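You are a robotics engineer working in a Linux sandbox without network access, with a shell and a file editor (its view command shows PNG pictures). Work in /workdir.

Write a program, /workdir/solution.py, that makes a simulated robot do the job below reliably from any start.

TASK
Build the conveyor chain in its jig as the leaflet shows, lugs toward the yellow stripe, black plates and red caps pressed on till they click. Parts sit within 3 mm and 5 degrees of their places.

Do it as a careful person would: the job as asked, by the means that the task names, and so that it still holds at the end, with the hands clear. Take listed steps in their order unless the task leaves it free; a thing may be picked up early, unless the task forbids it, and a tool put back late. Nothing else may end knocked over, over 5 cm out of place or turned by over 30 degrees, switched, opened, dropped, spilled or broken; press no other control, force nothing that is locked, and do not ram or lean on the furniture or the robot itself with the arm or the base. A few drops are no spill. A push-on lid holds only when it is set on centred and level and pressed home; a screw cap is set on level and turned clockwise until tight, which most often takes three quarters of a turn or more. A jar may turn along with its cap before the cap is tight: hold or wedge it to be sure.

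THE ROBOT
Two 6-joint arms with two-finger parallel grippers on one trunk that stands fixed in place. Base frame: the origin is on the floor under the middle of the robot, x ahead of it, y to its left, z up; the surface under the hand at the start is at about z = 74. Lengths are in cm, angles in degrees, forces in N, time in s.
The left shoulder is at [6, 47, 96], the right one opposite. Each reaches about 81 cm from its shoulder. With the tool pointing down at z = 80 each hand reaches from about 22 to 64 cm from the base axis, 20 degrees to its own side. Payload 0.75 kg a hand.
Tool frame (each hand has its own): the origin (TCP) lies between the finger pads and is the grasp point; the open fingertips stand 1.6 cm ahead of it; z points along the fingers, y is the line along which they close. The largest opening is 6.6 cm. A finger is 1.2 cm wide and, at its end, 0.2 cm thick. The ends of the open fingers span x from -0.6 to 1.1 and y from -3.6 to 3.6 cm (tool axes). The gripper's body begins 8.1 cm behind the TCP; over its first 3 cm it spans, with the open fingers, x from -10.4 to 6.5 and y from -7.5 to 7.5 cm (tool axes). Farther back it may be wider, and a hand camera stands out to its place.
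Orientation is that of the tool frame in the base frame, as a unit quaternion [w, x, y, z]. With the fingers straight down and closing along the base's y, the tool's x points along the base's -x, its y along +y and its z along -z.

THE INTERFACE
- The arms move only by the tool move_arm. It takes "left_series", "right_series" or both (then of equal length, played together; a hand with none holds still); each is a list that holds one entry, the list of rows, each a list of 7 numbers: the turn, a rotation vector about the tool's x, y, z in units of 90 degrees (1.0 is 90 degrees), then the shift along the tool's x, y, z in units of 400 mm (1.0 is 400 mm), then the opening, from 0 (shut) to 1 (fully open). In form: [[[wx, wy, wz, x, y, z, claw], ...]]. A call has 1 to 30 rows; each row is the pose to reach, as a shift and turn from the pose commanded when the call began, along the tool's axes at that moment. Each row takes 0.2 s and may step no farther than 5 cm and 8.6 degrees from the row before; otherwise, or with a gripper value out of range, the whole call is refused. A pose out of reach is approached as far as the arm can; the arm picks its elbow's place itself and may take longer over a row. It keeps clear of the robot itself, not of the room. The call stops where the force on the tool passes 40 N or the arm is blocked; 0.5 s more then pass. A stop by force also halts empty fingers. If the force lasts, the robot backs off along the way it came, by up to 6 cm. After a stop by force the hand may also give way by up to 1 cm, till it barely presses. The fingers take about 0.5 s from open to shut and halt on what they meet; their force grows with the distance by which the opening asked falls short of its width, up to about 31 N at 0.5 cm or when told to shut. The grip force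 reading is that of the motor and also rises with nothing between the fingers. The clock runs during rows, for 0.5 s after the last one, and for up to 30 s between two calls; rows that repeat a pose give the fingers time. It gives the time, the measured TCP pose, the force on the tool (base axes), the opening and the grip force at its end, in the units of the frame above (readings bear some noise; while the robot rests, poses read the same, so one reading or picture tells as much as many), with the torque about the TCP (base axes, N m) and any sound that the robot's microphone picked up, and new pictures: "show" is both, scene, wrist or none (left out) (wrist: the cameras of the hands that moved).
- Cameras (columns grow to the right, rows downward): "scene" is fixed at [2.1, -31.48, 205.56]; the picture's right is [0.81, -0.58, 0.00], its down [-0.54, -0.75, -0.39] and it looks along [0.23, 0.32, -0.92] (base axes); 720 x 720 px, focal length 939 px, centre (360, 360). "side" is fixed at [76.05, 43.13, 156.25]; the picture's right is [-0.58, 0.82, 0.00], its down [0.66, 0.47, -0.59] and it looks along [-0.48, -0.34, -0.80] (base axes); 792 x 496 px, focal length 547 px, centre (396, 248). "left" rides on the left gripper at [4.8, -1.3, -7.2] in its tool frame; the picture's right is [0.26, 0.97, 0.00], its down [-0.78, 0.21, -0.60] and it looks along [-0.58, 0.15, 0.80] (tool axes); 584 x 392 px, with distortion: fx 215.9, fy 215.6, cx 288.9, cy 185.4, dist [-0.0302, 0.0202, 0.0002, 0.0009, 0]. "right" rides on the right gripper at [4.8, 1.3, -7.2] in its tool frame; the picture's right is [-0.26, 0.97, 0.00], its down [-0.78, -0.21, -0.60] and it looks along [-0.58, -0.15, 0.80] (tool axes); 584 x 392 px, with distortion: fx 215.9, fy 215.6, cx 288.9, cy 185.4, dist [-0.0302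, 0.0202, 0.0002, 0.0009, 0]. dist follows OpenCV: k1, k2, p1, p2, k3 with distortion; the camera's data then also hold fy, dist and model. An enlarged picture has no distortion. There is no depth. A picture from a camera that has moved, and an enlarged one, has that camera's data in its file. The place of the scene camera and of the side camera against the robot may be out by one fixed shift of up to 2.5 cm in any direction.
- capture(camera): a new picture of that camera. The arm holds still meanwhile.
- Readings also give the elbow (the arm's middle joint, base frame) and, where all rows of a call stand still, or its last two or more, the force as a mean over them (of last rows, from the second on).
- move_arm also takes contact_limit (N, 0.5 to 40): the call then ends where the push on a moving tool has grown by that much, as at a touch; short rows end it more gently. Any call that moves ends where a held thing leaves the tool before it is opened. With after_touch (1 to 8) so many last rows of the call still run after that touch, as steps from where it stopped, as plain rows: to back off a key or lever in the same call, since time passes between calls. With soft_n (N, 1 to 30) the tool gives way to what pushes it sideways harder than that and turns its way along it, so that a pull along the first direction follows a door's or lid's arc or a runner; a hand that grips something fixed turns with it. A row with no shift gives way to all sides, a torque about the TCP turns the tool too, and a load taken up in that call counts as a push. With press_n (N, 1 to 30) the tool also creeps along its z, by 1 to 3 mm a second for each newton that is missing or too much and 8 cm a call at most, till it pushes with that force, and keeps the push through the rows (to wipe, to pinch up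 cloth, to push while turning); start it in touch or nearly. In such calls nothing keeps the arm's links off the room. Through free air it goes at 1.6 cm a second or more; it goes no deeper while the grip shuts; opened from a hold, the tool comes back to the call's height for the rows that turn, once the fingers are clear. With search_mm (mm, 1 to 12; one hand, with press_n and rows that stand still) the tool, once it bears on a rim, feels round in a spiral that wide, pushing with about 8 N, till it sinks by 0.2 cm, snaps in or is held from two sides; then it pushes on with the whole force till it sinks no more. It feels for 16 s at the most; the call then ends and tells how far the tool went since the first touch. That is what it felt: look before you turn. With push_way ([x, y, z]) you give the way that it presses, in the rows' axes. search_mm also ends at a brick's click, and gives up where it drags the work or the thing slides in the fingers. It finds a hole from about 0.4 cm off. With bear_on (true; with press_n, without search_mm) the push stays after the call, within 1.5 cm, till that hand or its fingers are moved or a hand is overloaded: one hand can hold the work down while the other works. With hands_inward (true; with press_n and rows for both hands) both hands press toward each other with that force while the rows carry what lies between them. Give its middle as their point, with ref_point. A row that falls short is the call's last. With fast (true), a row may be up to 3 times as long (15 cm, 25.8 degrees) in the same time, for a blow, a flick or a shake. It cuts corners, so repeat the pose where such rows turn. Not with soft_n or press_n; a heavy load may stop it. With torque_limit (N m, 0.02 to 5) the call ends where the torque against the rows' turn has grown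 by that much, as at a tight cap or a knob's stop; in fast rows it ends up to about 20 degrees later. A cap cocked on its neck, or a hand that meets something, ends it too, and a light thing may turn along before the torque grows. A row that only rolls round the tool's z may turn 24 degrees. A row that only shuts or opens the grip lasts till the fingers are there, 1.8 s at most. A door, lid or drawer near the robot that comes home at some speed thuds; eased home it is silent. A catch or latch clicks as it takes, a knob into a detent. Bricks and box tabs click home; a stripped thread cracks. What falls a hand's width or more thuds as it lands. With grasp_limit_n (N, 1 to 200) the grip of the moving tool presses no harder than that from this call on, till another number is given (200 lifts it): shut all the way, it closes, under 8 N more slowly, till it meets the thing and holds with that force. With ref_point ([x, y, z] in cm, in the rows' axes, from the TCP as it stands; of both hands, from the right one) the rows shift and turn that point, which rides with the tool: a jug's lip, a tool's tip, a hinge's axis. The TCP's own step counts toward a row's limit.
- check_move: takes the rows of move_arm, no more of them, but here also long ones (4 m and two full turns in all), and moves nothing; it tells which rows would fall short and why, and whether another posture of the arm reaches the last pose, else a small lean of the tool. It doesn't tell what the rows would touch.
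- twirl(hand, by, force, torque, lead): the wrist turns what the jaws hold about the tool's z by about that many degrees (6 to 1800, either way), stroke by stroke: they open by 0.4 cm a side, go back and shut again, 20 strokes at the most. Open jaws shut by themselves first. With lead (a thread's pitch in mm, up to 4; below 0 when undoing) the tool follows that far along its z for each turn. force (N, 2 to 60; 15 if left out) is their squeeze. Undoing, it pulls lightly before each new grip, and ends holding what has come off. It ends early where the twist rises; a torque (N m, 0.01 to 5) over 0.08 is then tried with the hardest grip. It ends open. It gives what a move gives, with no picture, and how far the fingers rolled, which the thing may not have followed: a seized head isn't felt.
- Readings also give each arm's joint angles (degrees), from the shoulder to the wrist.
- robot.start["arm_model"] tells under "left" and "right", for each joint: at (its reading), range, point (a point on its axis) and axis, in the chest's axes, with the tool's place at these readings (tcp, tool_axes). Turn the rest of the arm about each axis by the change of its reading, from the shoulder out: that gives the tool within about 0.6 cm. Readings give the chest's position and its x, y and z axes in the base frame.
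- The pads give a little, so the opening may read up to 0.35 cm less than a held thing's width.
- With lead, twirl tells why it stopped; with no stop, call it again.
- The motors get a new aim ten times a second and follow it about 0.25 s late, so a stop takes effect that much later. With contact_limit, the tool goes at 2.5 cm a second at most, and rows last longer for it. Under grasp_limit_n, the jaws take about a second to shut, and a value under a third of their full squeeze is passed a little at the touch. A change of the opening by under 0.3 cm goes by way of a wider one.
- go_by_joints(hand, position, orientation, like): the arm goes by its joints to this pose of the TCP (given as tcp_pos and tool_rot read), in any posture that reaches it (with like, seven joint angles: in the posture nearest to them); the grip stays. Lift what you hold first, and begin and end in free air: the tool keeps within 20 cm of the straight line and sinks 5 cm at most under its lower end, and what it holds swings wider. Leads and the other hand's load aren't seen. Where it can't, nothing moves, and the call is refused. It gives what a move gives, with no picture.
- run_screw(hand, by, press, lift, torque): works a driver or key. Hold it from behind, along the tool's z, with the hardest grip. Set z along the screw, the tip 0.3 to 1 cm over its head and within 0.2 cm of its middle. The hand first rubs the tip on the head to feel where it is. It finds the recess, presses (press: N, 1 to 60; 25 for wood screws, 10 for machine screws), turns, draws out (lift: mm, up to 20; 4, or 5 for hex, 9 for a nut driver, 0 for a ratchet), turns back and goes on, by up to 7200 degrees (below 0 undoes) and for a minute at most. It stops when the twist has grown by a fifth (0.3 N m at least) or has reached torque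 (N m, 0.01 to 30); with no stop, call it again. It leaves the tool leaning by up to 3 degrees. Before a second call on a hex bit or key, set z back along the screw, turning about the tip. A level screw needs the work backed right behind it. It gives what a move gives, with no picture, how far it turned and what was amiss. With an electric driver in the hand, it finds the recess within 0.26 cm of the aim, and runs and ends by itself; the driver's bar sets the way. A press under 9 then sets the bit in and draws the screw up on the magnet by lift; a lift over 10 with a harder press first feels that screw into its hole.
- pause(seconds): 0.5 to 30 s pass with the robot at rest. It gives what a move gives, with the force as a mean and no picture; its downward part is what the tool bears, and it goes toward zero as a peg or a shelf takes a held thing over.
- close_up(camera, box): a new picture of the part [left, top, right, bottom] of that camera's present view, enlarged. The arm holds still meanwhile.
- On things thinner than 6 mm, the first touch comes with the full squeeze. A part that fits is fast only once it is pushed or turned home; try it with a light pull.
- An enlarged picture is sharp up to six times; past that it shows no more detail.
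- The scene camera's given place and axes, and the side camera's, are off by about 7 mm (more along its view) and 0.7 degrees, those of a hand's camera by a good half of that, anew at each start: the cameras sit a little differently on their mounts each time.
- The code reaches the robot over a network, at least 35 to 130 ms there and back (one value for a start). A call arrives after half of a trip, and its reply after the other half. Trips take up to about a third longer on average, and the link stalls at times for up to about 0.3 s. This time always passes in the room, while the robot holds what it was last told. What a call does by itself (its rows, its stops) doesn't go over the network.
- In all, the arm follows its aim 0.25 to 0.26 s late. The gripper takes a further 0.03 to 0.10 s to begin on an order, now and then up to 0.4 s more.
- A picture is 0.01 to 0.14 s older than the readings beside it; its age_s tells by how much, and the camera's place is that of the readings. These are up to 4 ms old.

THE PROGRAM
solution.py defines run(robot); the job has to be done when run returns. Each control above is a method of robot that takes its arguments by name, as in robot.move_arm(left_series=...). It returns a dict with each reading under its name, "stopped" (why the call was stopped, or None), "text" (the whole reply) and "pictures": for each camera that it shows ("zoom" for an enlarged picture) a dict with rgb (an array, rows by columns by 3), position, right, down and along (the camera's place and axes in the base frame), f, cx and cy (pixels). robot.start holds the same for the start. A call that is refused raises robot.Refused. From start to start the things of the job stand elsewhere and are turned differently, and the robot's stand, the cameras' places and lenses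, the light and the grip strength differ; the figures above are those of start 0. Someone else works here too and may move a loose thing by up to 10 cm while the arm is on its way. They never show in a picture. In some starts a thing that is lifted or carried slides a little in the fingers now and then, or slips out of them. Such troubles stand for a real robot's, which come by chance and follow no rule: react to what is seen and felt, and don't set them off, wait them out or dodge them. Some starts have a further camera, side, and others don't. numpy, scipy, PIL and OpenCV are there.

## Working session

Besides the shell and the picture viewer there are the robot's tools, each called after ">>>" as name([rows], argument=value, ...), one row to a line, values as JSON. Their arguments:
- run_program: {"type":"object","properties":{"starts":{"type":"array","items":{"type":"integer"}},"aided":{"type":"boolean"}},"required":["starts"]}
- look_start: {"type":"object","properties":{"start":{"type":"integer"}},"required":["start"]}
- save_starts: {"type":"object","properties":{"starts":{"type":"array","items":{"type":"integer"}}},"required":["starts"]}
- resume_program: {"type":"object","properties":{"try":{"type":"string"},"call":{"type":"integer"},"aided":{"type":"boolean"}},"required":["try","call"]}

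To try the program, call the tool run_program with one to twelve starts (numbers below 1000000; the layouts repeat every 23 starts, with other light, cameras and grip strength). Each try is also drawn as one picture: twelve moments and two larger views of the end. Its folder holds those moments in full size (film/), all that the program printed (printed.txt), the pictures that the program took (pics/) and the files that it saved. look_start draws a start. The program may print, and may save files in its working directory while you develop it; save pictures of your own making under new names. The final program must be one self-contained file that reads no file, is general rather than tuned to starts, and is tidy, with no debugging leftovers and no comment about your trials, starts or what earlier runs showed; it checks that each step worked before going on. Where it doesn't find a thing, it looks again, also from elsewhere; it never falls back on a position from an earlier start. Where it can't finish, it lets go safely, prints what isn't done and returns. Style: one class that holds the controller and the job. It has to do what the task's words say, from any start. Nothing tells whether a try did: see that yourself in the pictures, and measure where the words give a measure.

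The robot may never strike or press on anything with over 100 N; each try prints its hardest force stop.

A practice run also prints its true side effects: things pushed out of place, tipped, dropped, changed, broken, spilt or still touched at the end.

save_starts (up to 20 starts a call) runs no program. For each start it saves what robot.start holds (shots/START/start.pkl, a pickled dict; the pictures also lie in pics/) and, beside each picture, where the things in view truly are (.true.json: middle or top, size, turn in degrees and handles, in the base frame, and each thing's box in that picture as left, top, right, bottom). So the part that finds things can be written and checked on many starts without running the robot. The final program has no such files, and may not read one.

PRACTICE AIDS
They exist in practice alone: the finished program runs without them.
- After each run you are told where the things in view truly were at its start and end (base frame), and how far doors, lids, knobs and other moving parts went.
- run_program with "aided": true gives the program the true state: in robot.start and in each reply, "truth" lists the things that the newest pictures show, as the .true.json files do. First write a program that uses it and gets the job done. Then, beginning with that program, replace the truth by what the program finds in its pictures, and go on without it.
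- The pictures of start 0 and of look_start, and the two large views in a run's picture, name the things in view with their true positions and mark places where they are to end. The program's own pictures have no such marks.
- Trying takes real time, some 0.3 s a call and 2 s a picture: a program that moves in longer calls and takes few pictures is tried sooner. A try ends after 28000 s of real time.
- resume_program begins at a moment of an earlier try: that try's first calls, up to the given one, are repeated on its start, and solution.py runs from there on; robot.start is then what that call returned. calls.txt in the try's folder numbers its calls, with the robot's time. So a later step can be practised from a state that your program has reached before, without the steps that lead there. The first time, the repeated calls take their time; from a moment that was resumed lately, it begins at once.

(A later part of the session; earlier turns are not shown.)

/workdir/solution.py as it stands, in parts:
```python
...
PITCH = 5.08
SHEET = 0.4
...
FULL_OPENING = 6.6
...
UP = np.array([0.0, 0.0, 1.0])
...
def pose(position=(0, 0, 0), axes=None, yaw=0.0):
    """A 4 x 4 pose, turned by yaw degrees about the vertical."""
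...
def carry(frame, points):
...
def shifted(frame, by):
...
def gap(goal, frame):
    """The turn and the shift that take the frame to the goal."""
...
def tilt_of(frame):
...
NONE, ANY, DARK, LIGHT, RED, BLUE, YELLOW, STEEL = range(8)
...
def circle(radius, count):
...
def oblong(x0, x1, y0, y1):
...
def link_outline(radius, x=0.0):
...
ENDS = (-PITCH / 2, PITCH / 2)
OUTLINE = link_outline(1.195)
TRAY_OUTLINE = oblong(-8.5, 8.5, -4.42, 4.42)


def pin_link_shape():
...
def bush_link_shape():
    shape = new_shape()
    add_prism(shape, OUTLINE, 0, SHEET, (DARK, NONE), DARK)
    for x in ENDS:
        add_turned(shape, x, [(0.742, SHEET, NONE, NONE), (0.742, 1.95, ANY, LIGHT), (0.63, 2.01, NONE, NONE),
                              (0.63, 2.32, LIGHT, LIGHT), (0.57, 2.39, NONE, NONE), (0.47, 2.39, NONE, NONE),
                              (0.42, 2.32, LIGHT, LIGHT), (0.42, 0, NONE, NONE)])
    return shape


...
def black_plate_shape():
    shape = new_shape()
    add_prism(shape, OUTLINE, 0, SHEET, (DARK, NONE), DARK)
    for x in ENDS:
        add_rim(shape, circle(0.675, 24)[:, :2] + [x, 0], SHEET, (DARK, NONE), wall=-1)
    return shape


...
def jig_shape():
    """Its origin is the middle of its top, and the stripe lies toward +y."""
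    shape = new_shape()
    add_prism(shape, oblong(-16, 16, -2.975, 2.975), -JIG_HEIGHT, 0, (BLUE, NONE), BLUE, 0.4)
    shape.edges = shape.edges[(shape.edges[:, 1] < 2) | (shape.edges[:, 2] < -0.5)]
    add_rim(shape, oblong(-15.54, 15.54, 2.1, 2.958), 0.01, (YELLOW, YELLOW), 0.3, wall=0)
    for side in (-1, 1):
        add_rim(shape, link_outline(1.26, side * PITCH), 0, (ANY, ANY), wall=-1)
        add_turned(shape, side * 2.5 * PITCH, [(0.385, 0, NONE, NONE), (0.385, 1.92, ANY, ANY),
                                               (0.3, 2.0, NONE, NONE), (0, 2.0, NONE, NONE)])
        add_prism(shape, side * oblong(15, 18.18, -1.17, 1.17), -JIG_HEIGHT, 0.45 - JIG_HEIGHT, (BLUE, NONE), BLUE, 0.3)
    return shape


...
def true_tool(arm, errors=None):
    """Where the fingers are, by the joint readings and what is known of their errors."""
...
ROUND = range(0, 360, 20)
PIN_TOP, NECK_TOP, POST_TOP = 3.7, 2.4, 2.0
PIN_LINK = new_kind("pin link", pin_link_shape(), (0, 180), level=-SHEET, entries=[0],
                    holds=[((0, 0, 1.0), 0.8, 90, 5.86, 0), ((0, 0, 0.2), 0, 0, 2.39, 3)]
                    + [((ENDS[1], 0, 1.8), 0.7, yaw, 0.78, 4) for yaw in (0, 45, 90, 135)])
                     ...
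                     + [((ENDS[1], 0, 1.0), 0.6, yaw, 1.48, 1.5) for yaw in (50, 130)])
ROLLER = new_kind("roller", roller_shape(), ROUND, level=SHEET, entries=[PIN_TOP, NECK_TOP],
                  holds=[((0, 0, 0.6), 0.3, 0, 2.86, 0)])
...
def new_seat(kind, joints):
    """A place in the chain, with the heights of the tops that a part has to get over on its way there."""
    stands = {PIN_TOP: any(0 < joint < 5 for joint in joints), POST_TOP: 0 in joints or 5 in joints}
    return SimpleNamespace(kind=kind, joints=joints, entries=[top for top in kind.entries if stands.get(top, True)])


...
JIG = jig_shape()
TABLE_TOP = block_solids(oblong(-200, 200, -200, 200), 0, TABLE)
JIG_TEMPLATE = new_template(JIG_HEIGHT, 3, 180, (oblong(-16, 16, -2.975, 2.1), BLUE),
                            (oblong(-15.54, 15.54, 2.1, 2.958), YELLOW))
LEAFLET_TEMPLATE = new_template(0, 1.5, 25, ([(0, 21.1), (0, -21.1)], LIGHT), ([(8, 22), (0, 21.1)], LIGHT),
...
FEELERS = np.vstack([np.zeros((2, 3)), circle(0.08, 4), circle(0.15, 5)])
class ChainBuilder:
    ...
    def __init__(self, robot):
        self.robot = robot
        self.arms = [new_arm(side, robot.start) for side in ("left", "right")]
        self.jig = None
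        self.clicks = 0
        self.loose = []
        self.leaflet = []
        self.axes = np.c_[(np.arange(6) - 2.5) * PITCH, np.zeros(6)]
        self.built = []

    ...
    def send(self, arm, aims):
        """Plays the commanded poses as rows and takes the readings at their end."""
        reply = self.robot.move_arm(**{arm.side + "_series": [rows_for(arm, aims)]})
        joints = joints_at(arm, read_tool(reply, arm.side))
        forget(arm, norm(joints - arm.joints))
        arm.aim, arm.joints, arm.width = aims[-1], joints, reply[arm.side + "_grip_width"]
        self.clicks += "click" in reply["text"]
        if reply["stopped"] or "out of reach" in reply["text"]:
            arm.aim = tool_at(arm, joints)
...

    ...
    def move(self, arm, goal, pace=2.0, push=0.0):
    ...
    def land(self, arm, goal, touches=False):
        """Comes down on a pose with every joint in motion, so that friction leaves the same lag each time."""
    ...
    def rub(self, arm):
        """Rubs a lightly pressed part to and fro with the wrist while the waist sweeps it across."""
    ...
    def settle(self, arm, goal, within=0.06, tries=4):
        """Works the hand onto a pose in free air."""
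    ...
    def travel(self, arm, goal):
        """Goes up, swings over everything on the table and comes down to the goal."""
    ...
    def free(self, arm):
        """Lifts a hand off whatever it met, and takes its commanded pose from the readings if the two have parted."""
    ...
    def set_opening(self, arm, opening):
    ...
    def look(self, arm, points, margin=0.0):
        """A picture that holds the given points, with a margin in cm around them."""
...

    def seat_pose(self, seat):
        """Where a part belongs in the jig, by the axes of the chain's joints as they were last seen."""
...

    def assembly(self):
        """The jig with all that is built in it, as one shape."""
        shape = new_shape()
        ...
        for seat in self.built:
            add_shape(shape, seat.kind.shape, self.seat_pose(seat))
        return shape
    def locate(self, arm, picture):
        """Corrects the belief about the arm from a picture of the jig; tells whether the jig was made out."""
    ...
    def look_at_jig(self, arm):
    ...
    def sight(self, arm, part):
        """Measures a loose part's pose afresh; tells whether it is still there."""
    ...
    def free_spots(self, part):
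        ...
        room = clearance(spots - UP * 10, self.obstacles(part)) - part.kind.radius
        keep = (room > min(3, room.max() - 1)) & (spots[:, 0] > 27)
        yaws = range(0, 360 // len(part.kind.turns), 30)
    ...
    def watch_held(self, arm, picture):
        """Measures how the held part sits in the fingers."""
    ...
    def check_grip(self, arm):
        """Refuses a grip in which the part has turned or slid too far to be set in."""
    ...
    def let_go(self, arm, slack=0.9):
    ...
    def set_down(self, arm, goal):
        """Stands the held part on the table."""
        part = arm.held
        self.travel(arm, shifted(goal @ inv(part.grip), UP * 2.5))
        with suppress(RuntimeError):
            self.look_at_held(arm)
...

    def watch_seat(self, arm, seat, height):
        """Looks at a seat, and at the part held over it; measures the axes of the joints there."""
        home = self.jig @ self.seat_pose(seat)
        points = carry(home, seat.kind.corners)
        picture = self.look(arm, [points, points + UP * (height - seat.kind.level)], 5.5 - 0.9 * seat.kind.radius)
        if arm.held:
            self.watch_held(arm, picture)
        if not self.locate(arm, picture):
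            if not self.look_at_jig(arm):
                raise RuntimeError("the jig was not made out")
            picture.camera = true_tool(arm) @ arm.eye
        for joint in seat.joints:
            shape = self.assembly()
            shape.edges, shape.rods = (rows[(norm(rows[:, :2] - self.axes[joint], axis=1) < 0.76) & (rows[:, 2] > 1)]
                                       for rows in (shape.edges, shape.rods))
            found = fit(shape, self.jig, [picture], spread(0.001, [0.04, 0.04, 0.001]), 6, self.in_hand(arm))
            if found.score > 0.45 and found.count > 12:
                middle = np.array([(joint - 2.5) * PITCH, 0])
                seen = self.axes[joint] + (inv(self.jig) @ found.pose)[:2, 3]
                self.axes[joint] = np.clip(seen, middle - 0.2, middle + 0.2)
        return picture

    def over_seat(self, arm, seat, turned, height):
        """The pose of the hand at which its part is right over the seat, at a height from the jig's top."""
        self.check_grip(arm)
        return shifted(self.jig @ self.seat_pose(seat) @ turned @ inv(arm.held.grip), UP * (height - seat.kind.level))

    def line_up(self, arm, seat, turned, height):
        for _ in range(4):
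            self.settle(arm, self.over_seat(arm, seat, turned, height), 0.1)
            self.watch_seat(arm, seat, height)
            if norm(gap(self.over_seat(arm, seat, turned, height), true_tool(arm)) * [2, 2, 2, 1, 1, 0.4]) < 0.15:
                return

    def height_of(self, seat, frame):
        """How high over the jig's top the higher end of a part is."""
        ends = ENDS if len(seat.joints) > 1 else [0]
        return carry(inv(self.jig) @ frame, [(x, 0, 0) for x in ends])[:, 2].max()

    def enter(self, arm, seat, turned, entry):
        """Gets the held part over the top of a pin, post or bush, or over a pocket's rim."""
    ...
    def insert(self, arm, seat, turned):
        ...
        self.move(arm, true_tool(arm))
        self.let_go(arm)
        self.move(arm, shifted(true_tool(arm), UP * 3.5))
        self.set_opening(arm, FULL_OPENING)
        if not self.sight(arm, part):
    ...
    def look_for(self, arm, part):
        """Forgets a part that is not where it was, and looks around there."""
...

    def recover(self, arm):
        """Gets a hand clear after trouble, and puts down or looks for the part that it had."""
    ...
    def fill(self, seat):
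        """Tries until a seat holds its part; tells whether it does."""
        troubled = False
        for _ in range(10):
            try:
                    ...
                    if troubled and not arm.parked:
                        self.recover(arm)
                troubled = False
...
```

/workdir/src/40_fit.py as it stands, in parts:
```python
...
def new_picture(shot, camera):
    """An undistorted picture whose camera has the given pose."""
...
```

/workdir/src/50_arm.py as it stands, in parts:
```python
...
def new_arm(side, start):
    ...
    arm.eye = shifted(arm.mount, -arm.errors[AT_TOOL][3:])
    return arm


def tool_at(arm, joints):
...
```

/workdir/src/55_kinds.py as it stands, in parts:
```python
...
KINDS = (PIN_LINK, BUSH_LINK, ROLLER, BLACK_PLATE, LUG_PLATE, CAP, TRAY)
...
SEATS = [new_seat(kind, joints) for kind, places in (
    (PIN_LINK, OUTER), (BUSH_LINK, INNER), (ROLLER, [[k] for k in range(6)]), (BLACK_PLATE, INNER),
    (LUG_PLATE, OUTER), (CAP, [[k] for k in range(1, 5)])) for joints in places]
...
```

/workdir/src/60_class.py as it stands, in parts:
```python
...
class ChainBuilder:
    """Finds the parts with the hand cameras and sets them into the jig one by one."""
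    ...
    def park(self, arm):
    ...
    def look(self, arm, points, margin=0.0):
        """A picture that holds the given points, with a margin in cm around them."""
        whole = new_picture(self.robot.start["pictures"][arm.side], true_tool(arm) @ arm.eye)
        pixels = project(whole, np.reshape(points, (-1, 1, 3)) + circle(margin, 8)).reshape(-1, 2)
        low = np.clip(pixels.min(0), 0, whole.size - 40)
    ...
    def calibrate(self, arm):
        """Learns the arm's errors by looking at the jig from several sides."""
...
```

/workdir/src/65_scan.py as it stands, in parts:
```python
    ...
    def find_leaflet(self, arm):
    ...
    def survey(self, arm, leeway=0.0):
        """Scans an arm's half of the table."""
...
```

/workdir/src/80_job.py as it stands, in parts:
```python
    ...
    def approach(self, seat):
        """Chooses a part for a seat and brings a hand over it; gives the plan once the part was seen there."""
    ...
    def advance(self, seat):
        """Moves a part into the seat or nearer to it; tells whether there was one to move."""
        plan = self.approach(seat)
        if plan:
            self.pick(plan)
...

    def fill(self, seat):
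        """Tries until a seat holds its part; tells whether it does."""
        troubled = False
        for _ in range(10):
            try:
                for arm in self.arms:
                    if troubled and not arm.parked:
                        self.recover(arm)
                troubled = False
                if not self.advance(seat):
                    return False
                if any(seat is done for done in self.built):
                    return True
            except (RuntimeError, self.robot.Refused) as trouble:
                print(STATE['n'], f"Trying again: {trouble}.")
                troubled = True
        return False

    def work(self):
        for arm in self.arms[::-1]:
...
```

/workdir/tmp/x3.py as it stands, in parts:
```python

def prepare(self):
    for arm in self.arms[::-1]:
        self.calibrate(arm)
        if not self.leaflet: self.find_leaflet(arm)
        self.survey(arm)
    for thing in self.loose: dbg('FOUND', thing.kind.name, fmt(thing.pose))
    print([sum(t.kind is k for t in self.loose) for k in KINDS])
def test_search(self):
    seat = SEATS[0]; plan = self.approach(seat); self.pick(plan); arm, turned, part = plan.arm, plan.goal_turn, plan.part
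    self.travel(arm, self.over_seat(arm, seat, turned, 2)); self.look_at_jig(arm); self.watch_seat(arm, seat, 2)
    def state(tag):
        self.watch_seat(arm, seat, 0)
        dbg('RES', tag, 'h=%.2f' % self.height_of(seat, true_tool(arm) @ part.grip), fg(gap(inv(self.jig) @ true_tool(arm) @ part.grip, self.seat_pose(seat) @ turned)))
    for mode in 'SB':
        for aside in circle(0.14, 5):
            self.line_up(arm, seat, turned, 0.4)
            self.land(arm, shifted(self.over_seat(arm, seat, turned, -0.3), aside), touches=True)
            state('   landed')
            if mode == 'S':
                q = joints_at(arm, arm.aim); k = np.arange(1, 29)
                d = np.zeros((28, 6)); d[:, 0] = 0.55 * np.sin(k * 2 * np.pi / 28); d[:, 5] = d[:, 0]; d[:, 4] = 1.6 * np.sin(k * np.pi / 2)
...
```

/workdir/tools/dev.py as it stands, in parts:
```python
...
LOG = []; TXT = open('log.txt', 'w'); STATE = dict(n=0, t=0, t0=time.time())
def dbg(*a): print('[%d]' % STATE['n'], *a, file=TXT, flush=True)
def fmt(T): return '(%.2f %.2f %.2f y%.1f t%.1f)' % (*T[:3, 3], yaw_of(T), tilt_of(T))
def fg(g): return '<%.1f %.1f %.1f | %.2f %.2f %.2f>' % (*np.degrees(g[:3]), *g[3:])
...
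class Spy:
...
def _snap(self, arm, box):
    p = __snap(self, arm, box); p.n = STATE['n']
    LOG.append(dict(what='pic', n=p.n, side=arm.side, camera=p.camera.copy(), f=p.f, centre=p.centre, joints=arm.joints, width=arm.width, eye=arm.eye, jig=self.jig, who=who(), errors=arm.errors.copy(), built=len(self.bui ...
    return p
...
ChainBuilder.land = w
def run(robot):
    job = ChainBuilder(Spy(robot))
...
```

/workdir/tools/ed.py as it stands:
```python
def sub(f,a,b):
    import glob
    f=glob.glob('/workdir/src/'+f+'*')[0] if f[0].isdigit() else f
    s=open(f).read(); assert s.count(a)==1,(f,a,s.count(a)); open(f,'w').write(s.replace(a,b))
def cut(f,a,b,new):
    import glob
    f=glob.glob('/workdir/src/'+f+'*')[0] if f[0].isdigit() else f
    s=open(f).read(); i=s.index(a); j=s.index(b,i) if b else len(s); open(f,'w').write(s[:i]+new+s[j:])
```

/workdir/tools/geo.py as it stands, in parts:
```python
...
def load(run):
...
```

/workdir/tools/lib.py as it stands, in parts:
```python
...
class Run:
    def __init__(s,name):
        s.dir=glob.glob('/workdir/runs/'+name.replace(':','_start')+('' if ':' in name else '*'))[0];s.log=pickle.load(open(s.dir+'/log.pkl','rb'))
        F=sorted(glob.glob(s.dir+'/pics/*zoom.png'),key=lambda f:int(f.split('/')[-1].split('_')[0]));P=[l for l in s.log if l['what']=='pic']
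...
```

```bash
cd /workdir && cat > tmp/e1.py <<'EOF'
exec(open('/workdir/tools/ed.py').read())
sub('30','OUTLINE = link_outline(1.195)','OUTLINE = link_outline(1.19)')
sub('30','''[(0.742, SHEET, NONE, NONE), (0.742, 1.95, ANY, LIGHT), (0.63, 2.01, NONE, NONE),
                              (0.63, 2.32, LIGHT, LIGHT), (0.57, 2.39, NONE, NONE), (0.47, 2.39, NONE, NONE),
                              (0.42, 2.32, LIGHT, LIGHT), (0.42, 0, NONE, NONE)]''','''[(0.745, SHEET, NONE, NONE), (0.745, 1.96, ANY, LIGHT), (0.63, 2.01, NONE, NONE),
                              (0.63, 2.34, LIGHT, LIGHT), (0.57, 2.4, NONE, NONE), (0.49, 2.4, NONE, NONE),
                              (0.44, 2.35, LIGHT, LIGHT), (0.44, 0, NONE, NONE)]''')
sub('30','circle(0.675, 24)','circle(0.66, 24)')
sub('30','oblong(-16, 16, -2.975, 2.975), -JIG','oblong(-15.98, 15.98, -2.975, 2.975), -JIG')
sub('30','oblong(-15.54, 15.54, 2.1, 2.958), 0.01,','STRIPE, 0.02,')
sub('30','TRAY_OUTLINE = oblong(-8.5, 8.5, -4.42, 4.42)\n','TRAY_OUTLINE = oblong(-8.5, 8.5, -4.42, 4.42)\nSTRIPE = oblong(-15.52, 15.52, 2.1, 2.93)\n')
sub('30','link_outline(1.26,','link_outline(1.23,')
sub('55','''(oblong(-16, 16, -2.975, 2.1), BLUE),
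                            (oblong(-15.54, 15.54, 2.1, 2.958), YELLOW))''','(oblong(-16, 16, -2.975, 2.1), BLUE), (STRIPE, YELLOW))')
sub('55','PIN_TOP, NECK_TOP, POST_TOP = 3.7, 2.4, 2.0','PIN_TOP, NECK_TOP, POST_TOP, BUSH_TOP = 3.7, 2.4, 2.0, 1.9')
sub('55','level=SHEET, entries=[PIN_TOP, NECK_TOP]','level=SHEET, entries=[PIN_TOP, NECK_TOP, BUSH_TOP]')
sub('55','''    return SimpleNamespace(kind=kind, joints=joints, entries=[top for top in kind.entries if stands.get(top, True)])''',
'''    return SimpleNamespace(kind=kind, joints=joints, pose=pose(((np.mean(joints) - 2.5) * PITCH, 0, kind.level)),
                           entries=[top for top in kind.entries if stands.get(top, True)])''')
sub('60','''        self.axes = np.c_[(np.arange(6) - 2.5) * PITCH, np.zeros(6)]\n''','')
sub('60','self.clicks = 0','self.clicked = False')
sub('60','''self.clicks += "click" in reply["text"]''','''self.clicked |= any(sound in str(reply.get("heard")) for sound in ("snap", "click"))''')
cut('60','    def seat_pose','    def assembly','')
sub('60','self.seat_pose(seat))','seat.pose)')
sub('70','self.seat_pose(seat)','seat.pose')
cut('75','    def watch_seat',None,'''    def watch_seat(self, arm, seat, height):
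        """Looks at a seat and at the part held over it."""
        points = carry(self.jig @ seat.pose, seat.kind.corners)
        picture = self.look(arm, [points, points + UP * (height - seat.kind.level)], 5.5 - 0.9 * seat.kind.radius)
        self.watch_held(arm, picture)
        if not self.locate(arm, picture) and not self.look_at_jig(arm):
            raise RuntimeError("the jig was not made out")

    def over_seat(self, arm, seat, turned, height):
        """The pose of the hand at which its part is right over the seat, at a height from the jig's top."""
        self.check_grip(arm)
        return shifted(self.jig @ seat.pose @ turned @ inv(arm.held.grip), UP * (height - seat.kind.level))

    def line_up(self, arm, seat, turned, height):
        for _ in range(4):
            self.settle(arm, self.over_seat(arm, seat, turned, height), 0.1)
            self.watch_seat(arm, seat, height)
            if norm(gap(self.over_seat(arm, seat, turned, height), true_tool(arm)) * [2, 2, 2, 1, 1, 0.4]) < 0.15:
                return

    def height_of(self, seat, frame):
        """How high over the jig's top the higher end of a part is."""
        ends = ENDS if len(seat.joints) > 1 else [0]
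        return carry(inv(self.jig) @ frame, [(x, 0, 0) for x in ends])[:, 2].max()

    def enter(self, arm, seat, turned, entry):
        """Gets the held part over the top of a pin, post or bush, or over a pocket's rim."""
        pocket = seat.kind is PIN_LINK
        for attempt, aside in enumerate(FEELERS):
            self.land(arm, shifted(self.over_seat(arm, seat, turned, entry - (0.35 if pocket else 0.5)), aside), True)
            if pocket:
                self.rub(arm)
            self.watch_seat(arm, seat, entry)
            height = self.height_of(seat, true_tool(arm) @ arm.held.grip)
            dbg('ENTRY', seat.kind.name, seat.joints, entry, attempt, 'h=%.2f' % height, fg(gap(inv(self.jig) @ true_tool(arm) @ arm.held.grip, seat.pose @ turned)), 'click' * self.clicked)
            if self.clicked or height < entry - (0.1 if pocket or entry == NECK_TOP and seat.kind.clicks else 0.2):
                return
        raise RuntimeError(f"the {seat.kind.name} did not go on")

    def press_home(self, arm, seat):
        """Pushes the held part down until it lies on the one below it, or clicks."""
        kind = seat.kind
        for push in (5, 9, 13, 17) if kind.clicks else (2, 3, 4):
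            height = self.height_of(seat, true_tool(arm) @ arm.held.grip)
            self.move(arm, shifted(true_tool(arm), UP * (kind.level - height)), 0.7, push)
            self.watch_seat(arm, seat, kind.level)
            down = self.height_of(seat, true_tool(arm) @ arm.held.grip) < kind.level + 0.25
            dbg('PUSH', push, 'h=%.2f' % self.height_of(seat, true_tool(arm) @ arm.held.grip), 'click' * self.clicked)
            if self.clicked if kind.clicks else down:
                break
        self.move(arm, true_tool(arm))

    def check_seat(self, arm, seat, part):
        """Looks at a part that has left the fingers, and counts it as built if it is home in the seat."""
        self.set_opening(arm, FULL_OPENING)
        if not self.sight(arm, part):
            return self.look_for(arm, part)
        off = inv(self.jig @ seat.pose) @ part.pose
        dbg('SEATED', seat.kind.name, seat.joints, fmt(off), 'click' * self.clicked)
        if np.abs(off[:3, 3]).max() < 0.28 and tilt_of(off) < 5 and self.clicked >= seat.kind.clicks:
            self.loose = [thing for thing in self.loose if thing is not part]
            self.built.append(seat)

    def insert(self, arm, seat, turned):
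        """Lowers the held part into its seat and lets go."""
        part = arm.held
        self.travel(arm, self.over_seat(arm, seat, turned, seat.entries[0] + 2))
        self.look_at_jig(arm)
        self.watch_seat(arm, seat, seat.entries[0] + 2)
        self.line_up(arm, seat, turned, seat.entries[0] + 0.4)
        self.clicked = False
        for entry in seat.entries:
            self.enter(arm, seat, turned, entry)
        self.press_home(arm, seat)
        self.let_go(arm)
        self.move(arm, shifted(true_tool(arm), UP * 3.5))
        self.check_seat(arm, seat, part)
''')
sub('80','def recover(self, arm):','def recover(self, arm, seat):')
sub('80','self.recover(arm)','self.recover(arm, seat)')
sub('80','''            self.let_go(arm)
            self.look_for(arm, part)''','''            self.let_go(arm)
            part.pose = last_seen
            self.check_seat(arm, seat, part)''')
sub('80','''        part = arm.held
        self.free(arm)''','''        part = arm.held
        last_seen = part and true_tool(arm) @ part.grip
        self.free(arm)''')
sub('70','(spots[:, 0] > 27)','(spots[:, 0] > 31)')
sub('80','''        troubled = False
        for _ in range(10):''','''        troubled = self.clicked = False
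        for _ in range(6):''')
sub('/workdir/tools/dev.py','axes=self.axes.copy(), ','')
EOF
python3 tmp/e1.py && ./mk && python3 -c "import ast;ast.parse(open('solution.py').read())" && grep -n "axes" tools/lib.py; grep -n "seat_pose\|self.axes\|clicks" src/*.py | cut -c1-140
```

```text
src/55_kinds.py:3:def new_kind(name, shape, turns, holds=(), level=0.0, entries=(), clicks=False):
src/55_kinds.py:19:                           level=level, entries=entries, clicks=clicks)
src/55_kinds.py:34:                              for low in (0, -0.25, -0.5)], clicks=True)
src/55_kinds.py:38:               clicks=True)
src/75_handle.py:105:            if self.clicked or height < entry - (0.1 if pocket or entry == NECK_TOP and seat.kind.clicks else 0.2):
src/75_handle.py:110:        """Pushes the held part down until it lies on the one below it, or clicks."""
src/75_handle.py:112:        for push in (5, 9, 13, 17) if kind.clicks else (2, 3, 4):
src/75_handle.py:118:            if self.clicked if kind.clicks else down:
src/75_handle.py:129:        if np.abs(off[:3, 3]).max() < 0.28 and tilt_of(off) < 5 and self.clicked >= seat.kind.clicks:
```

```bash
cd /workdir && cat > tmp/e2.py <<'EOF'
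exec(open('/workdir/tools/ed.py').read())
cut('80','    def fill(','    def work','''    def fill(self, seat):
        """Tries until a seat holds its part; tells whether it does."""
        for _ in range(12):
            try:
                if self.troubled:
                    for arm in self.arms:
                        self.recover(arm, seat)
                    self.troubled = False
                elif not self.advance(seat):
                    return False
            except (RuntimeError, self.robot.Refused) as trouble:
                dbg('TROUBLE', trouble)
                self.troubled = True
            if self.built and self.built[-1] is seat:
                return True
        return False

''')
sub('80','''        last_seen = part and true_tool(arm) @ part.grip
        self.free(arm)''','''        last_seen = part and true_tool(arm) @ part.grip
        if not arm.parked:
            self.free(arm)''')
sub('80','''        plan = self.approach(seat)
''','''        self.clicked = False
        plan = self.approach(seat)
''')
sub('60','        self.clicked = False\n','        self.clicked = self.troubled = False\n')
cut('80','    def work','def run','''    def prepare(self):
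        for arm in self.arms[::-1]:
            self.calibrate(arm)
            if not self.leaflet:
                self.find_leaflet(arm)
            self.survey(arm)
        for thing in self.loose: dbg('FOUND', thing.kind.name, fmt(thing.pose))
        dbg('COUNTS', [sum(t.kind is k for t in self.loose) for k in KINDS])

    def work(self):
        self.prepare()
        for seat in SEATS[len(self.built):]:
            if not self.fill(seat):
                print(f"Not done: the {seat.kind.name} at joints {seat.joints} and all steps after it.")
                break
        for arm in self.arms:
            self.park(arm)


''')
sub('60','''        whole = new_picture(self.robot.start["pictures"][arm.side], true_tool(arm) @ arm.eye)
''','''        whole = arm.view
        whole.camera = true_tool(arm) @ arm.eye
''')
sub('50','''    return arm

''','''    arm.view = new_picture(start["pictures"][side], arm.aim @ arm.mount)
    return arm

''')
cut('/workdir/tools/dev.py','def run(robot)',None,'''import io
def _known(): return list(KINDS) + list(SEATS) + [g for k in KINDS for g in k.grasps]
SAVED = {}; RESUME = None
def _save(job):
    ids = {id(o): i for i, o in enumerate(_known())}
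    class P(pickle.Pickler):
        def persistent_id(s, o): return ids.get(id(o))
    for a in job.arms: a.view.rgb = None
    b = io.BytesIO(); P(b).dump({k: v for k, v in job.__dict__.items() if k != 'robot'}); SAVED[STATE['n']] = b.getvalue()
def _load(job, data):
    K = _known()
    class U(pickle.Unpickler):
        def persistent_load(s, i): return K[i]
    job.__dict__.update(U(io.BytesIO(data)).load())
def _hook(name):
    f = getattr(ChainBuilder, name)
    def call(self, *a, **k):
        _save(self); return f(self, *a, **k)
    setattr(ChainBuilder, name, call)
_hook('advance'); _hook('recover')
def run(robot):
    if RESUME:
        job = ChainBuilder.__new__(ChainBuilder); job.robot = Spy(robot); STATE['n'] = RESUME[1]
        _load(job, RESUME[0]); ChainBuilder.prepare = lambda self: None
    else: job = ChainBuilder(Spy(robot))
    try: job.work()
    except Exception: print(traceback.format_exc()[-900:])
    finally:
        pickle.dump(LOG, open('log.pkl', 'wb')); pickle.dump(SAVED, open('states.pkl', 'wb'))
        print('built', len(job.built), 'calls', STATE['n'], 'sim %.0f real %.0f cpu %.0f' % (STATE['t'], time.time() - STATE['t0'], time.process_time()))
''')
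EOF
python3 tmp/e2.py && cat > rs <<'EOF'
#!/usr/bin/env python3
# rs RUN:start n [extra] : build a resume solution
import sys,pickle,os
d='/workdir/runs/'+sys.argv[1].replace(':','_start');S=pickle.load(open(d+'/states.pkl','rb'));n=max(k for k in S if k<=int(sys.argv[2]))
open('/workdir/tmp/resume.py','w').write('RESUME=(%r,%d)\n'%(S[n],n)+(open(sys.argv[3]).read() if len(sys.argv)>3 else ''));os.system('/workdir/mk tmp/resume.py');print('resume',os.path.basename(d),'call',n)
EOF
chmod +x rs; echo "SEATS[:] = SEATS[:1]" > tmp/one.py; ./mk tmp/one.py
```

```text
(no output)
```

>>> run_program(starts=[1], aided=true)

```text
start 1: the program ran to its end; ended at 143 s after 127 calls; force stops 0; side effects: none; picture: runs/017_start1/film.png
truly, at the start (base frame, cm): pin link middle [54.2, 48.1, 76.1], turned 52.0 degrees; lug plate middle [56.7, -36.7, 75.0], turned -166.0 degrees; pin link middle [53.7, -7.2, 76.1], turned -32.0 degrees; lug plate middle [38.7, -13.7, 75.0], turned 146.0 degrees; bush link middle [44.4, 47.1, 75.2], turned -72.0 degrees; bush link middle [35.9, 25.3, 75.2], turned -114.0 degrees; bush link middle [36.4, 40.8, 75.2], turned -76.0 degrees; white chain roller middle [58.4, 0.6, 74.8], turned 180.0 degrees; white chain roller middle [45.6, 26.4, 74.8], turned -147.0 degrees; white chain roller middle [28.1, 15.2, 74.8], turned 102.0 degrees; white chain roller middle [37.7, -1.6, 74.8], turned 29.0 degrees; white chain roller middle [56.9, 18.4, 74.8], turned 141.0 degrees; white chain roller middle [56.3, 12.2, 74.8], turned -169.0 degrees; red pin cap middle [51.9, -15.6, 74.6], turned 143.0 degrees; red pin cap middle [47.4, -33.6, 74.6], turned -42.0 degrees; red pin cap middle [35.0, 11.2, 74.6], turned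 5.0 degrees
truly, at the end (base frame, cm): pin link middle [47.2, 9.7, 77.7], turned 90.0 degrees; lug plate middle [56.7, -36.7, 75.0], turned -166.0 degrees; pin link middle [53.7, -7.2, 76.1], turned -32.0 degrees; lug plate middle [38.7, -13.7, 75.0], turned 146.0 degrees; bush link middle [44.4, 47.1, 75.2], turned -72.0 degrees; bush link middle [35.9, 25.3, 75.2], turned -114.0 degrees; bush link middle [36.4, 40.8, 75.2], turned -76.0 degrees; white chain roller middle [58.4, 0.6, 74.8], turned 180.0 degrees; white chain roller middle [45.6, 26.4, 74.8], turned -147.0 degrees; white chain roller middle [28.1, 15.2, 74.8], turned 102.0 degrees; white chain roller middle [37.7, -1.6, 74.8], turned 29.0 degrees; white chain roller middle [56.9, 18.4, 74.8], turned 141.0 degrees; white chain roller middle [56.3, 12.2, 74.8], turned -169.0 degrees; red pin cap middle [51.9, -15.6, 74.6], turned 143.0 degrees; red pin cap middle [47.4, -33.6, 74.6], turned -42.0 degrees; red pin cap middle [35.0, 11.2, 74.6], turned 5.0 degrees
built 1 calls 127 sim 143 real 183 cpu 21
```

```bash
cd /workdir && ./mk
```

```text
(no output)
```

>>> run_program(starts=[1,2,3,4,5,6,7,8], aided=true)

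```text
start 1: the program ran to its end; ended at 505 s after 372 calls; force stops 3, the hardest at 51 N; side effects: chain bushes1 is still touched; picture: runs/018_start1/film.png
truly, at the start (base frame, cm): pin link middle [54.2, 48.1, 76.1], turned 52.0 degrees; lug plate middle [56.7, -36.7, 75.0], turned -166.0 degrees; pin link middle [53.7, -7.2, 76.1], turned -32.0 degrees; lug plate middle [38.7, -13.7, 75.0], turned 146.0 degrees; bush link middle [44.4, 47.1, 75.2], turned -72.0 degrees; bush link middle [35.9, 25.3, 75.2], turned -114.0 degrees; bush link middle [36.4, 40.8, 75.2], turned -76.0 degrees; white chain roller middle [58.4, 0.6, 74.8], turned 180.0 degrees; white chain roller middle [45.6, 26.4, 74.8], turned -147.0 degrees; white chain roller middle [28.1, 15.2, 74.8], turned 102.0 degrees; white chain roller middle [37.7, -1.6, 74.8], turned 29.0 degrees; white chain roller middle [56.9, 18.4, 74.8], turned 141.0 degrees; white chain roller middle [56.3, 12.2, 74.8], turned -169.0 degrees; red pin cap middle [51.9, -15.6, 74.6], turned 143.0 degrees; red pin cap middle [47.4, -33.6, 74.6], turned -42.0 degrees; red pin cap middle [35.0, 11.2, 74.6], turned 5.0 degrees
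truly, at the end (base frame, cm): pin link middle [47.2, 9.8, 77.8], turned 90.0 degrees; lug plate middle [56.7, -36.7, 75.0], turned -166.0 degrees; pin link middle [32.1, 21.6, 76.1], turned 16.0 degrees; lug plate middle [38.7, -13.7, 75.0], turned 146.0 degrees; bush link middle [47.2, 14.8, 77.3], turned 89.0 degrees; bush link middle [34.9, 38.3, 96.3], turned -53.0 degrees; bush link middle [27.3, 20.1, 75.6], turned -162.0 degrees; white chain roller middle [58.4, 0.6, 74.8], turned 180.0 degrees; white chain roller middle [45.6, 26.4, 74.8], turned -147.0 degrees; white chain roller middle [28.1, 15.2, 74.8], turned 102.0 degrees; white chain roller middle [37.7, -1.6, 74.8], turned 29.0 degrees; white chain roller middle [56.9, 18.4, 74.8], turned 141.0 degrees; white chain roller middle [56.3, 12.2, 74.8], turned -169.0 degrees; red pin cap middle [51.9, -15.6, 74.6], turned 143.0 degrees; red pin cap middle [47.4, -33.6, 74.6], turned -42.0 degrees; red pin cap middle [35.0, 11.2, 74.6], turned 5.0 degrees
Not done: the bush link at joints [4, 5] and all steps after it.
built 4 calls 372 sim 505 real 703 cpu 41

start 2: the program ran to its end; ended at 427 s after 413 calls; force stops 0; side effects: none; picture: runs/018_start2/film.png
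truly, at the start (base frame, cm): pin link middle [54.3, 5.6, 76.1], turned -150.0 degrees; lug plate middle [46.2, -18.5, 75.4], turned 32.0 degrees; pin link middle [34.6, 13.8, 76.1], turned -75.0 degrees; lug plate middle [30.4, -9.3, 75.0], turned 2.0 degrees; bush link middle [36.1, 49.2, 75.2], turned -91.0 degrees; bush link middle [35.4, 39.5, 75.2], turned -122.0 degrees; bush link middle [28.2, 46.8, 75.2], turned -67.0 degrees; white chain roller middle [35.8, 1.1, 74.8], turned 161.0 degrees; white chain roller middle [26.1, 13.8, 74.8], turned -144.0 degrees; white chain roller middle [32.9, -25.6, 74.8], turned 37.0 degrees; white chain roller middle [23.8, 26.1, 74.8], turned -81.0 degrees; white chain roller middle [26.1, 19.4, 74.8], turned 144.0 degrees; white chain roller middle [62.0, -23.4, 74.8], turned 86.0 degrees; red pin cap middle [40.5, -30.3, 74.6], turned 157.0 degrees; red pin cap middle [26.0, -0.3, 74.6], turned -45.0 degrees; red pin cap middle [50.4, 0.0, 74.6], turned -152.0 degrees
truly, at the end (base frame, cm): pin link middle [42.2, 4.6, 77.7], turned -90.0 degrees; lug plate middle [46.2, -18.5, 75.4], turned 32.0 degrees; pin link middle [42.2, 14.7, 77.7], turned 90.0 degrees; lug plate middle [30.4, -9.3, 75.0], turned 2.0 degrees; bush link middle [42.2, 19.8, 77.2], turned -90.0 degrees; bush link middle [35.4, 39.5, 75.2], turned -122.0 degrees; bush link middle [42.2, 9.6, 77.2], turned 90.0 degrees; white chain roller middle [35.8, 1.1, 74.8], turned 161.0 degrees; white chain roller middle [26.1, 13.8, 74.8], turned -144.0 degrees; white chain roller middle [32.9, -25.6, 74.8], turned 37.0 degrees; white chain roller middle [23.8, 26.1, 74.8], turned -81.0 degrees; white chain roller middle [26.1, 19.4, 74.8], turned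 144.0 degrees; white chain roller middle [62.0, -23.4, 74.8], turned 86.0 degrees; red pin cap middle [40.5, -30.3, 74.6], turned 157.0 degrees; red pin cap middle [26.0, -0.3, 74.6], turned -45.0 degrees; red pin cap middle [50.4, 0.0, 74.6], turned -152.0 degrees
Not done: the bush link at joints [4, 5] and all steps after it.
built 4 calls 413 sim 427 real 652 cpu 64

start 3: the program ran to its end; ended at 907 s after 676 calls; force stops 0; side effects: chain roller4 is still touched; picture: runs/018_start3/film.png
truly, at the start (base frame, cm): pin link middle [56.7, 9.9, 76.1], turned -137.0 degrees; lug plate middle [72.3, -22.3, 75.0], turned -66.0 degrees; pin link middle [31.2, -21.0, 76.1], turned 85.0 degrees; lug plate middle [55.6, -26.5, 76.4], turned -86.0 degrees; bush link middle [36.3, 45.7, 75.2], turned -103.0 degrees; bush link middle [38.6, 32.8, 75.2], turned -81.0 degrees; bush link middle [30.6, 30.5, 75.2], turned -56.0 degrees; white chain roller middle [35.1, 10.5, 74.8], turned 49.0 degrees; white chain roller middle [39.8, -0.5, 74.8], turned 117.0 degrees; white chain roller middle [32.0, -1.3, 74.8], turned -8.0 degrees; white chain roller middle [57.7, 20.2, 74.8], turned 44.0 degrees; white chain roller middle [39.8, -19.3, 74.8], turned 74.0 degrees; white chain roller middle [29.2, 8.7, 74.8], turned 174.0 degrees; red pin cap middle [37.8, -30.7, 74.6], turned -89.0 degrees; red pin cap middle [31.8, -5.7, 74.6], turned 72.0 degrees; red pin cap middle [43.7, -39.7, 74.6], turned 108.0 degrees
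truly, at the end (base frame, cm): pin link middle [47.2, 9.7, 77.7], turned -90.0 degrees; lug plate middle [72.3, -22.3, 75.0], turned -66.0 degrees; pin link middle [47.2, -0.4, 77.7], turned -90.0 degrees; lug plate middle [55.6, -26.5, 76.4], turned -86.0 degrees; bush link middle [47.2, 14.8, 77.2], turned 89.0 degrees; bush link middle [47.2, 4.6, 77.2], turned 90.0 degrees; bush link middle [47.2, -5.5, 77.2], turned 90.0 degrees; white chain roller middle [47.2, 17.4, 77.2], turned -22.0 degrees; white chain roller middle [47.2, 7.1, 77.2], turned 122.0 degrees; white chain roller middle [32.0, -1.3, 74.8], turned -8.0 degrees; white chain roller middle [47.1, 12.3, 77.2], turned -26.0 degrees; white chain roller middle [30.6, 39.0, 96.9], turned 76.0 degrees; white chain roller middle [47.2, 2.1, 77.2], turned -150.0 degrees; red pin cap middle [37.8, -30.7, 74.6], turned -89.0 degrees; red pin cap middle [31.8, -5.7, 74.6], turned 72.0 degrees; red pin cap middle [43.7, -39.7, 74.6], turned 108.0 degrees
Not done: the roller at joints [3] and all steps after it.
built 8 calls 676 sim 907 real 1691 cpu 91

start 4: the program ran to its end; ended at 940 s after 722 calls; force stops 0; side effects: chain roller5 is still touched; picture: runs/018_start4/film.png
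truly, at the start (base frame, cm): pin link middle [39.0, 10.6, 76.1], turned -120.0 degrees; lug plate middle [35.0, -16.3, 75.2], turned -56.0 degrees; pin link middle [56.1, -11.1, 76.1], turned -176.0 degrees; lug plate middle [46.3, -22.0, 76.4], turned -84.0 degrees; bush link middle [39.3, 42.4, 75.2], turned -91.0 degrees; bush link middle [38.5, 25.0, 75.2], turned -82.0 degrees; bush link middle [33.3, 34.8, 75.2], turned -94.0 degrees; white chain roller middle [40.8, -3.2, 74.8], turned 152.0 degrees; white chain roller middle [45.3, -34.3, 74.8], turned 155.0 degrees; white chain roller middle [31.4, -1.7, 74.8], turned -20.0 degrees; white chain roller middle [36.0, -35.6, 74.8], turned -163.0 degrees; white chain roller middle [33.2, 19.7, 74.8], turned 39.0 degrees; white chain roller middle [61.6, -30.9, 74.8], turned 36.0 degrees; red pin cap middle [40.4, -35.7, 74.6], turned -17.0 degrees; red pin cap middle [26.4, -27.3, 74.6], turned 45.0 degrees; red pin cap middle [39.6, 2.4, 74.6], turned -39.0 degrees
truly, at the end (base frame, cm): pin link middle [47.2, 9.7, 77.7], turned -90.0 degrees; lug plate middle [35.0, -16.3, 75.2], turned -56.0 degrees; pin link middle [47.2, -0.4, 77.7], turned 90.0 degrees; lug plate middle [46.3, -22.0, 76.4], turned -84.0 degrees; bush link middle [47.2, 14.8, 77.2], turned 89.0 degrees; bush link middle [47.2, -5.5, 77.2], turned 91.0 degrees; bush link middle [47.2, 4.6, 77.2], turned 89.0 degrees; white chain roller middle [47.2, 7.2, 77.2], turned 164.0 degrees; white chain roller middle [47.1, 2.1, 77.2], turned 104.0 degrees; white chain roller middle [47.1, 12.3, 77.2], turned -7.0 degrees; white chain roller middle [47.1, -3.0, 77.2], turned 103.0 degrees; white chain roller middle [47.2, 17.3, 77.2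], turned -69.0 degrees; white chain roller middle [32.0, -38.8, 96.8], turned 45.0 degrees; red pin cap middle [40.4, -35.7, 74.6], turned -17.0 degrees; red pin cap middle [26.4, -27.3, 74.6], turned 45.0 degrees; red pin cap middle [39.6, 2.4, 74.6], turned -39.0 degrees
Not done: the roller at joints [4] and all steps after it.
built 9 calls 722 sim 940 real 1677 cpu 78

start 5: the program ran to its end; ended at 1020 s after 703 calls; force stops 0; side effects: chain roller1 is still touched; picture: runs/018_start5/film.png
truly, at the start (base frame, cm): pin link middle [29.5, 25.0, 76.1], turned -94.0 degrees; lug plate middle [45.1, -24.8, 76.4], turned -77.0 degrees; pin link middle [24.0, 24.4, 76.1], turned -93.0 degrees; lug plate middle [30.8, -21.8, 75.0], turned -87.0 degrees; bush link middle [35.1, 51.7, 75.2], turned -74.0 degrees; bush link middle [30.6, 39.3, 75.2], turned -89.0 degrees; bush link middle [26.2, 43.6, 75.2], turned -87.0 degrees; white chain roller middle [30.7, -0.9, 74.8], turned -123.0 degrees; white chain roller middle [50.6, 6.0, 74.8], turned -72.0 degrees; white chain roller middle [34.6, 6.8, 74.8], turned 167.0 degrees; white chain roller middle [56.1, 16.2, 74.8], turned 31.0 degrees; white chain roller middle [51.4, -8.9, 74.8], turned -129.0 degrees; white chain roller middle [42.1, -13.4, 74.8], turned 77.0 degrees; red pin cap middle [53.0, -1.7, 74.6], turned 36.0 degrees; red pin cap middle [29.6, 6.8, 74.6], turned 50.0 degrees; red pin cap middle [23.0, -6.4, 74.6], turned 149.0 degrees
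truly, at the end (base frame, cm): pin link middle [42.2, 14.7, 77.7], turned 90.0 degrees; lug plate middle [45.1, -24.8, 76.4], turned -77.0 degrees; pin link middle [42.2, 4.6, 77.7], turned 90.0 degrees; lug plate middle [30.8, -21.8, 75.0], turned -87.0 degrees; bush link middle [42.2, 19.8, 77.2], turned -90.0 degrees; bush link middle [42.2, -0.5, 77.2], turned 90.0 degrees; bush link middle [42.2, 9.7, 77.2], turned 90.0 degrees; white chain roller middle [42.3, 17.3, 78.8], turned 0.0 degrees; white chain roller middle [33.8, 38.5, 97.6], turned 110.0 degrees; white chain roller middle [42.2, 22.3, 77.2], turned 0.0 degrees; white chain roller middle [42.3, 17.2, 77.2], turned -81.0 degrees; white chain roller middle [51.4, -8.9, 74.8], turned -129.0 degrees; white chain roller middle [42.1, -13.4, 74.8], turned 77.0 degrees; red pin cap middle [53.0, -1.7, 74.6], turned 36.0 degrees; red pin cap middle [29.6, 6.8, 74.6], turned 50.0 degrees; red pin cap middle [23.0, -6.4, 74.6], turned 149.0 degrees
Not done: the roller at joints [1] and all steps after it.
built 6 calls 703 sim 1020 real 1612 cpu 100

start 6: the program ran to its end; ended at 1529 s after 1103 calls; force stops 0; side effects: none; picture: runs/018_start6/film.png
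truly, at the start (base frame, cm): pin link middle [67.1, 45.0, 76.1], turned -152.0 degrees; lug plate middle [46.9, -20.2, 76.4], turned -75.0 degrees; pin link middle [30.4, 25.0, 76.1], turned -41.0 degrees; lug plate middle [60.0, -15.6, 75.3], turned -152.0 degrees; bush link middle [40.5, 52.7, 75.2], turned -126.0 degrees; bush link middle [39.6, 28.0, 75.2], turned -110.0 degrees; bush link middle [31.2, 39.6, 75.2], turned -107.0 degrees; white chain roller middle [33.8, -9.8, 74.8], turned -158.0 degrees; white chain roller middle [53.5, -29.5, 74.8], turned 52.0 degrees; white chain roller middle [60.3, -8.3, 74.8], turned 118.0 degrees; white chain roller middle [40.8, -6.8, 74.8], turned 76.0 degrees; white chain roller middle [59.3, 2.3, 74.8], turned 160.0 degrees; white chain roller middle [34.3, 12.3, 74.8], turned -66.0 degrees; red pin cap middle [28.1, -13.1, 74.6], turned -108.0 degrees; red pin cap middle [30.5, -25.7, 74.6], turned 60.0 degrees; red pin cap middle [53.4, -9.4, 74.6], turned -30.0 degrees
truly, at the end (base frame, cm): pin link middle [47.2, 4.6, 77.7], turned -90.0 degrees; lug plate middle [47.7, 14.7, 79.4], turned -90.0 degrees; pin link middle [47.2, 14.8, 77.7], turned 90.0 degrees; lug plate middle [47.7, 4.6, 79.4], turned -90.0 degrees; bush link middle [47.2, 19.8, 77.2], turned -90.0 degrees; bush link middle [47.2, -0.5, 77.2], turned 90.0 degrees; bush link middle [47.2, 9.7, 77.2], turned 90.0 degrees; white chain roller middle [47.2, 17.3, 77.2], turned 165.0 degrees; white chain roller middle [47.2, 2.0, 77.2], turned 139.0 degrees; white chain roller middle [47.2, 7.2, 77.2], turned 125.0 degrees; white chain roller middle [47.2, 12.2, 77.2], turned 145.0 degrees; white chain roller middle [47.2, -3.0, 77.2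], turned 30.0 degrees; white chain roller middle [47.2, 22.4, 77.2], turned -60.0 degrees; red pin cap middle [47.2, 12.2, 79.5], turned -28.0 degrees; red pin cap middle [38.5, 9.4, 74.6], turned -62.0 degrees; red pin cap middle [53.4, -9.4, 74.6], turned -30.0 degrees
Not done: the cap at joints [2] and all steps after it.
built 17 calls 1103 sim 1529 real 2918 cpu 152

start 7: the program ran to its end; ended at 855 s after 645 calls; force stops 0; side effects: none; picture: runs/018_start7/film.png
truly, at the start (base frame, cm): pin link middle [30.3, 14.5, 76.1], turned 58.0 degrees; lug plate middle [41.7, -23.2, 76.4], turned -86.0 degrees; pin link middle [55.1, 2.2, 76.1], turned 111.0 degrees; lug plate middle [48.4, -13.0, 75.0], turned -21.0 degrees; bush link middle [31.7, 50.4, 75.2], turned -116.0 degrees; bush link middle [33.4, 40.7, 75.2], turned -102.0 degrees; bush link middle [24.5, 28.0, 75.2], turned -73.0 degrees; white chain roller middle [26.3, -8.8, 74.8], turned -173.0 degrees; white chain roller middle [34.0, 0.3, 74.8], turned 39.0 degrees; white chain roller middle [55.1, 10.1, 74.8], turned -110.0 degrees; white chain roller middle [51.2, 25.8, 74.8], turned -23.0 degrees; white chain roller middle [36.0, -5.1, 74.8], turned -76.0 degrees; white chain roller middle [28.5, -3.2, 74.8], turned 64.0 degrees; red pin cap middle [24.1, -32.8, 74.6], turned -17.0 degrees; red pin cap middle [49.1, 6.7, 74.6], turned 84.0 degrees; red pin cap middle [49.5, 0.4, 74.6], turned 36.0 degrees
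truly, at the end (base frame, cm): pin link middle [42.2, 14.8, 77.7], turned -90.0 degrees; lug plate middle [41.7, -23.2, 76.4], turned -86.0 degrees; pin link middle [42.2, 4.6, 77.7], turned 90.0 degrees; lug plate middle [48.4, -13.0, 75.0], turned -21.0 degrees; bush link middle [42.2, 19.8, 77.2], turned -90.0 degrees; bush link middle [42.2, 9.7, 77.2], turned 90.0 degrees; bush link middle [42.2, -0.5, 77.2], turned 90.0 degrees; white chain roller middle [42.2, -3.0, 77.2], turned 77.0 degrees; white chain roller middle [42.2, 17.3, 77.2], turned 129.0 degrees; white chain roller middle [42.2, 7.2, 77.2], turned -77.0 degrees; white chain roller middle [42.2, 22.4, 77.2], turned 165.0 degrees; white chain roller middle [42.2, 2.1, 77.2], turned -25.0 degrees; white chain roller middle [42.1, 12.2, 77.2], turned 88.0 degrees; red pin cap middle [24.1, -32.8, 74.6], turned -17.0 degrees; red pin cap middle [49.1, 6.7, 74.6], turned 84.0 degrees; red pin cap middle [49.5, 0.4, 74.6], turned 36.0 degrees
Not done: the lug plate at joints [1, 2] and all steps after it.
built 14 calls 645 sim 855 real 1208 cpu 130

start 8: the program ran to its end; ended at 366 s after 411 calls; force stops 0; side effects: none; picture: runs/018_start8/film.png
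truly, at the start (base frame, cm): pin link middle [48.5, 53.6, 76.1], turned 47.0 degrees; lug plate middle [34.6, -20.5, 75.4], turned 66.0 degrees; pin link middle [52.4, 4.2, 76.1], turned 137.0 degrees; lug plate middle [44.8, -17.3, 76.4], turned -74.0 degrees; bush link middle [31.1, 49.4, 75.2], turned -97.0 degrees; bush link middle [23.8, 26.6, 75.2], turned -104.0 degrees; bush link middle [32.9, 36.7, 75.2], turned -91.0 degrees; white chain roller middle [33.2, 16.5, 74.8], turned -144.0 degrees; white chain roller middle [32.1, 9.3, 74.8], turned -55.0 degrees; white chain roller middle [33.9, 0.3, 74.8], turned -122.0 degrees; white chain roller middle [28.0, -11.8, 74.8], turned -66.0 degrees; white chain roller middle [61.4, -16.6, 74.8], turned -97.0 degrees; white chain roller middle [51.0, -7.9, 74.8], turned 83.0 degrees; red pin cap middle [53.8, -29.9, 74.6], turned 9.0 degrees; red pin cap middle [54.0, -18.3, 74.6], turned 141.0 degrees; red pin cap middle [26.6, 18.3, 74.6], turned -161.0 degrees
truly, at the end (base frame, cm): pin link middle [42.2, 14.8, 77.7], turned -90.0 degrees; lug plate middle [34.6, -20.5, 75.4], turned 66.0 degrees; pin link middle [42.2, 4.6, 77.7], turned 90.0 degrees; lug plate middle [44.8, -17.3, 76.4], turned -74.0 degrees; bush link middle [42.2, 19.8, 77.2], turned -90.0 degrees; bush link middle [42.2, 9.7, 77.2], turned 91.0 degrees; bush link middle [32.9, 36.7, 75.2], turned -91.0 degrees; white chain roller middle [33.2, 16.5, 74.8], turned -144.0 degrees; white chain roller middle [32.1, 9.3, 74.8], turned -55.0 degrees; white chain roller middle [33.9, 0.3, 74.8], turned -122.0 degrees; white chain roller middle [28.0, -11.8, 74.8], turned -66.0 degrees; white chain roller middle [61.4, -16.6, 74.8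], turned -97.0 degrees; white chain roller middle [51.0, -7.9, 74.8], turned 83.0 degrees; red pin cap middle [53.8, -29.9, 74.6], turned 9.0 degrees; red pin cap middle [54.0, -18.3, 74.6], turned 141.0 degrees; red pin cap middle [26.6, 18.3, 74.6], turned -161.0 degrees
Not done: the bush link at joints [4, 5] and all steps after it.
built 4 calls 411 sim 366 real 587 cpu 68
```

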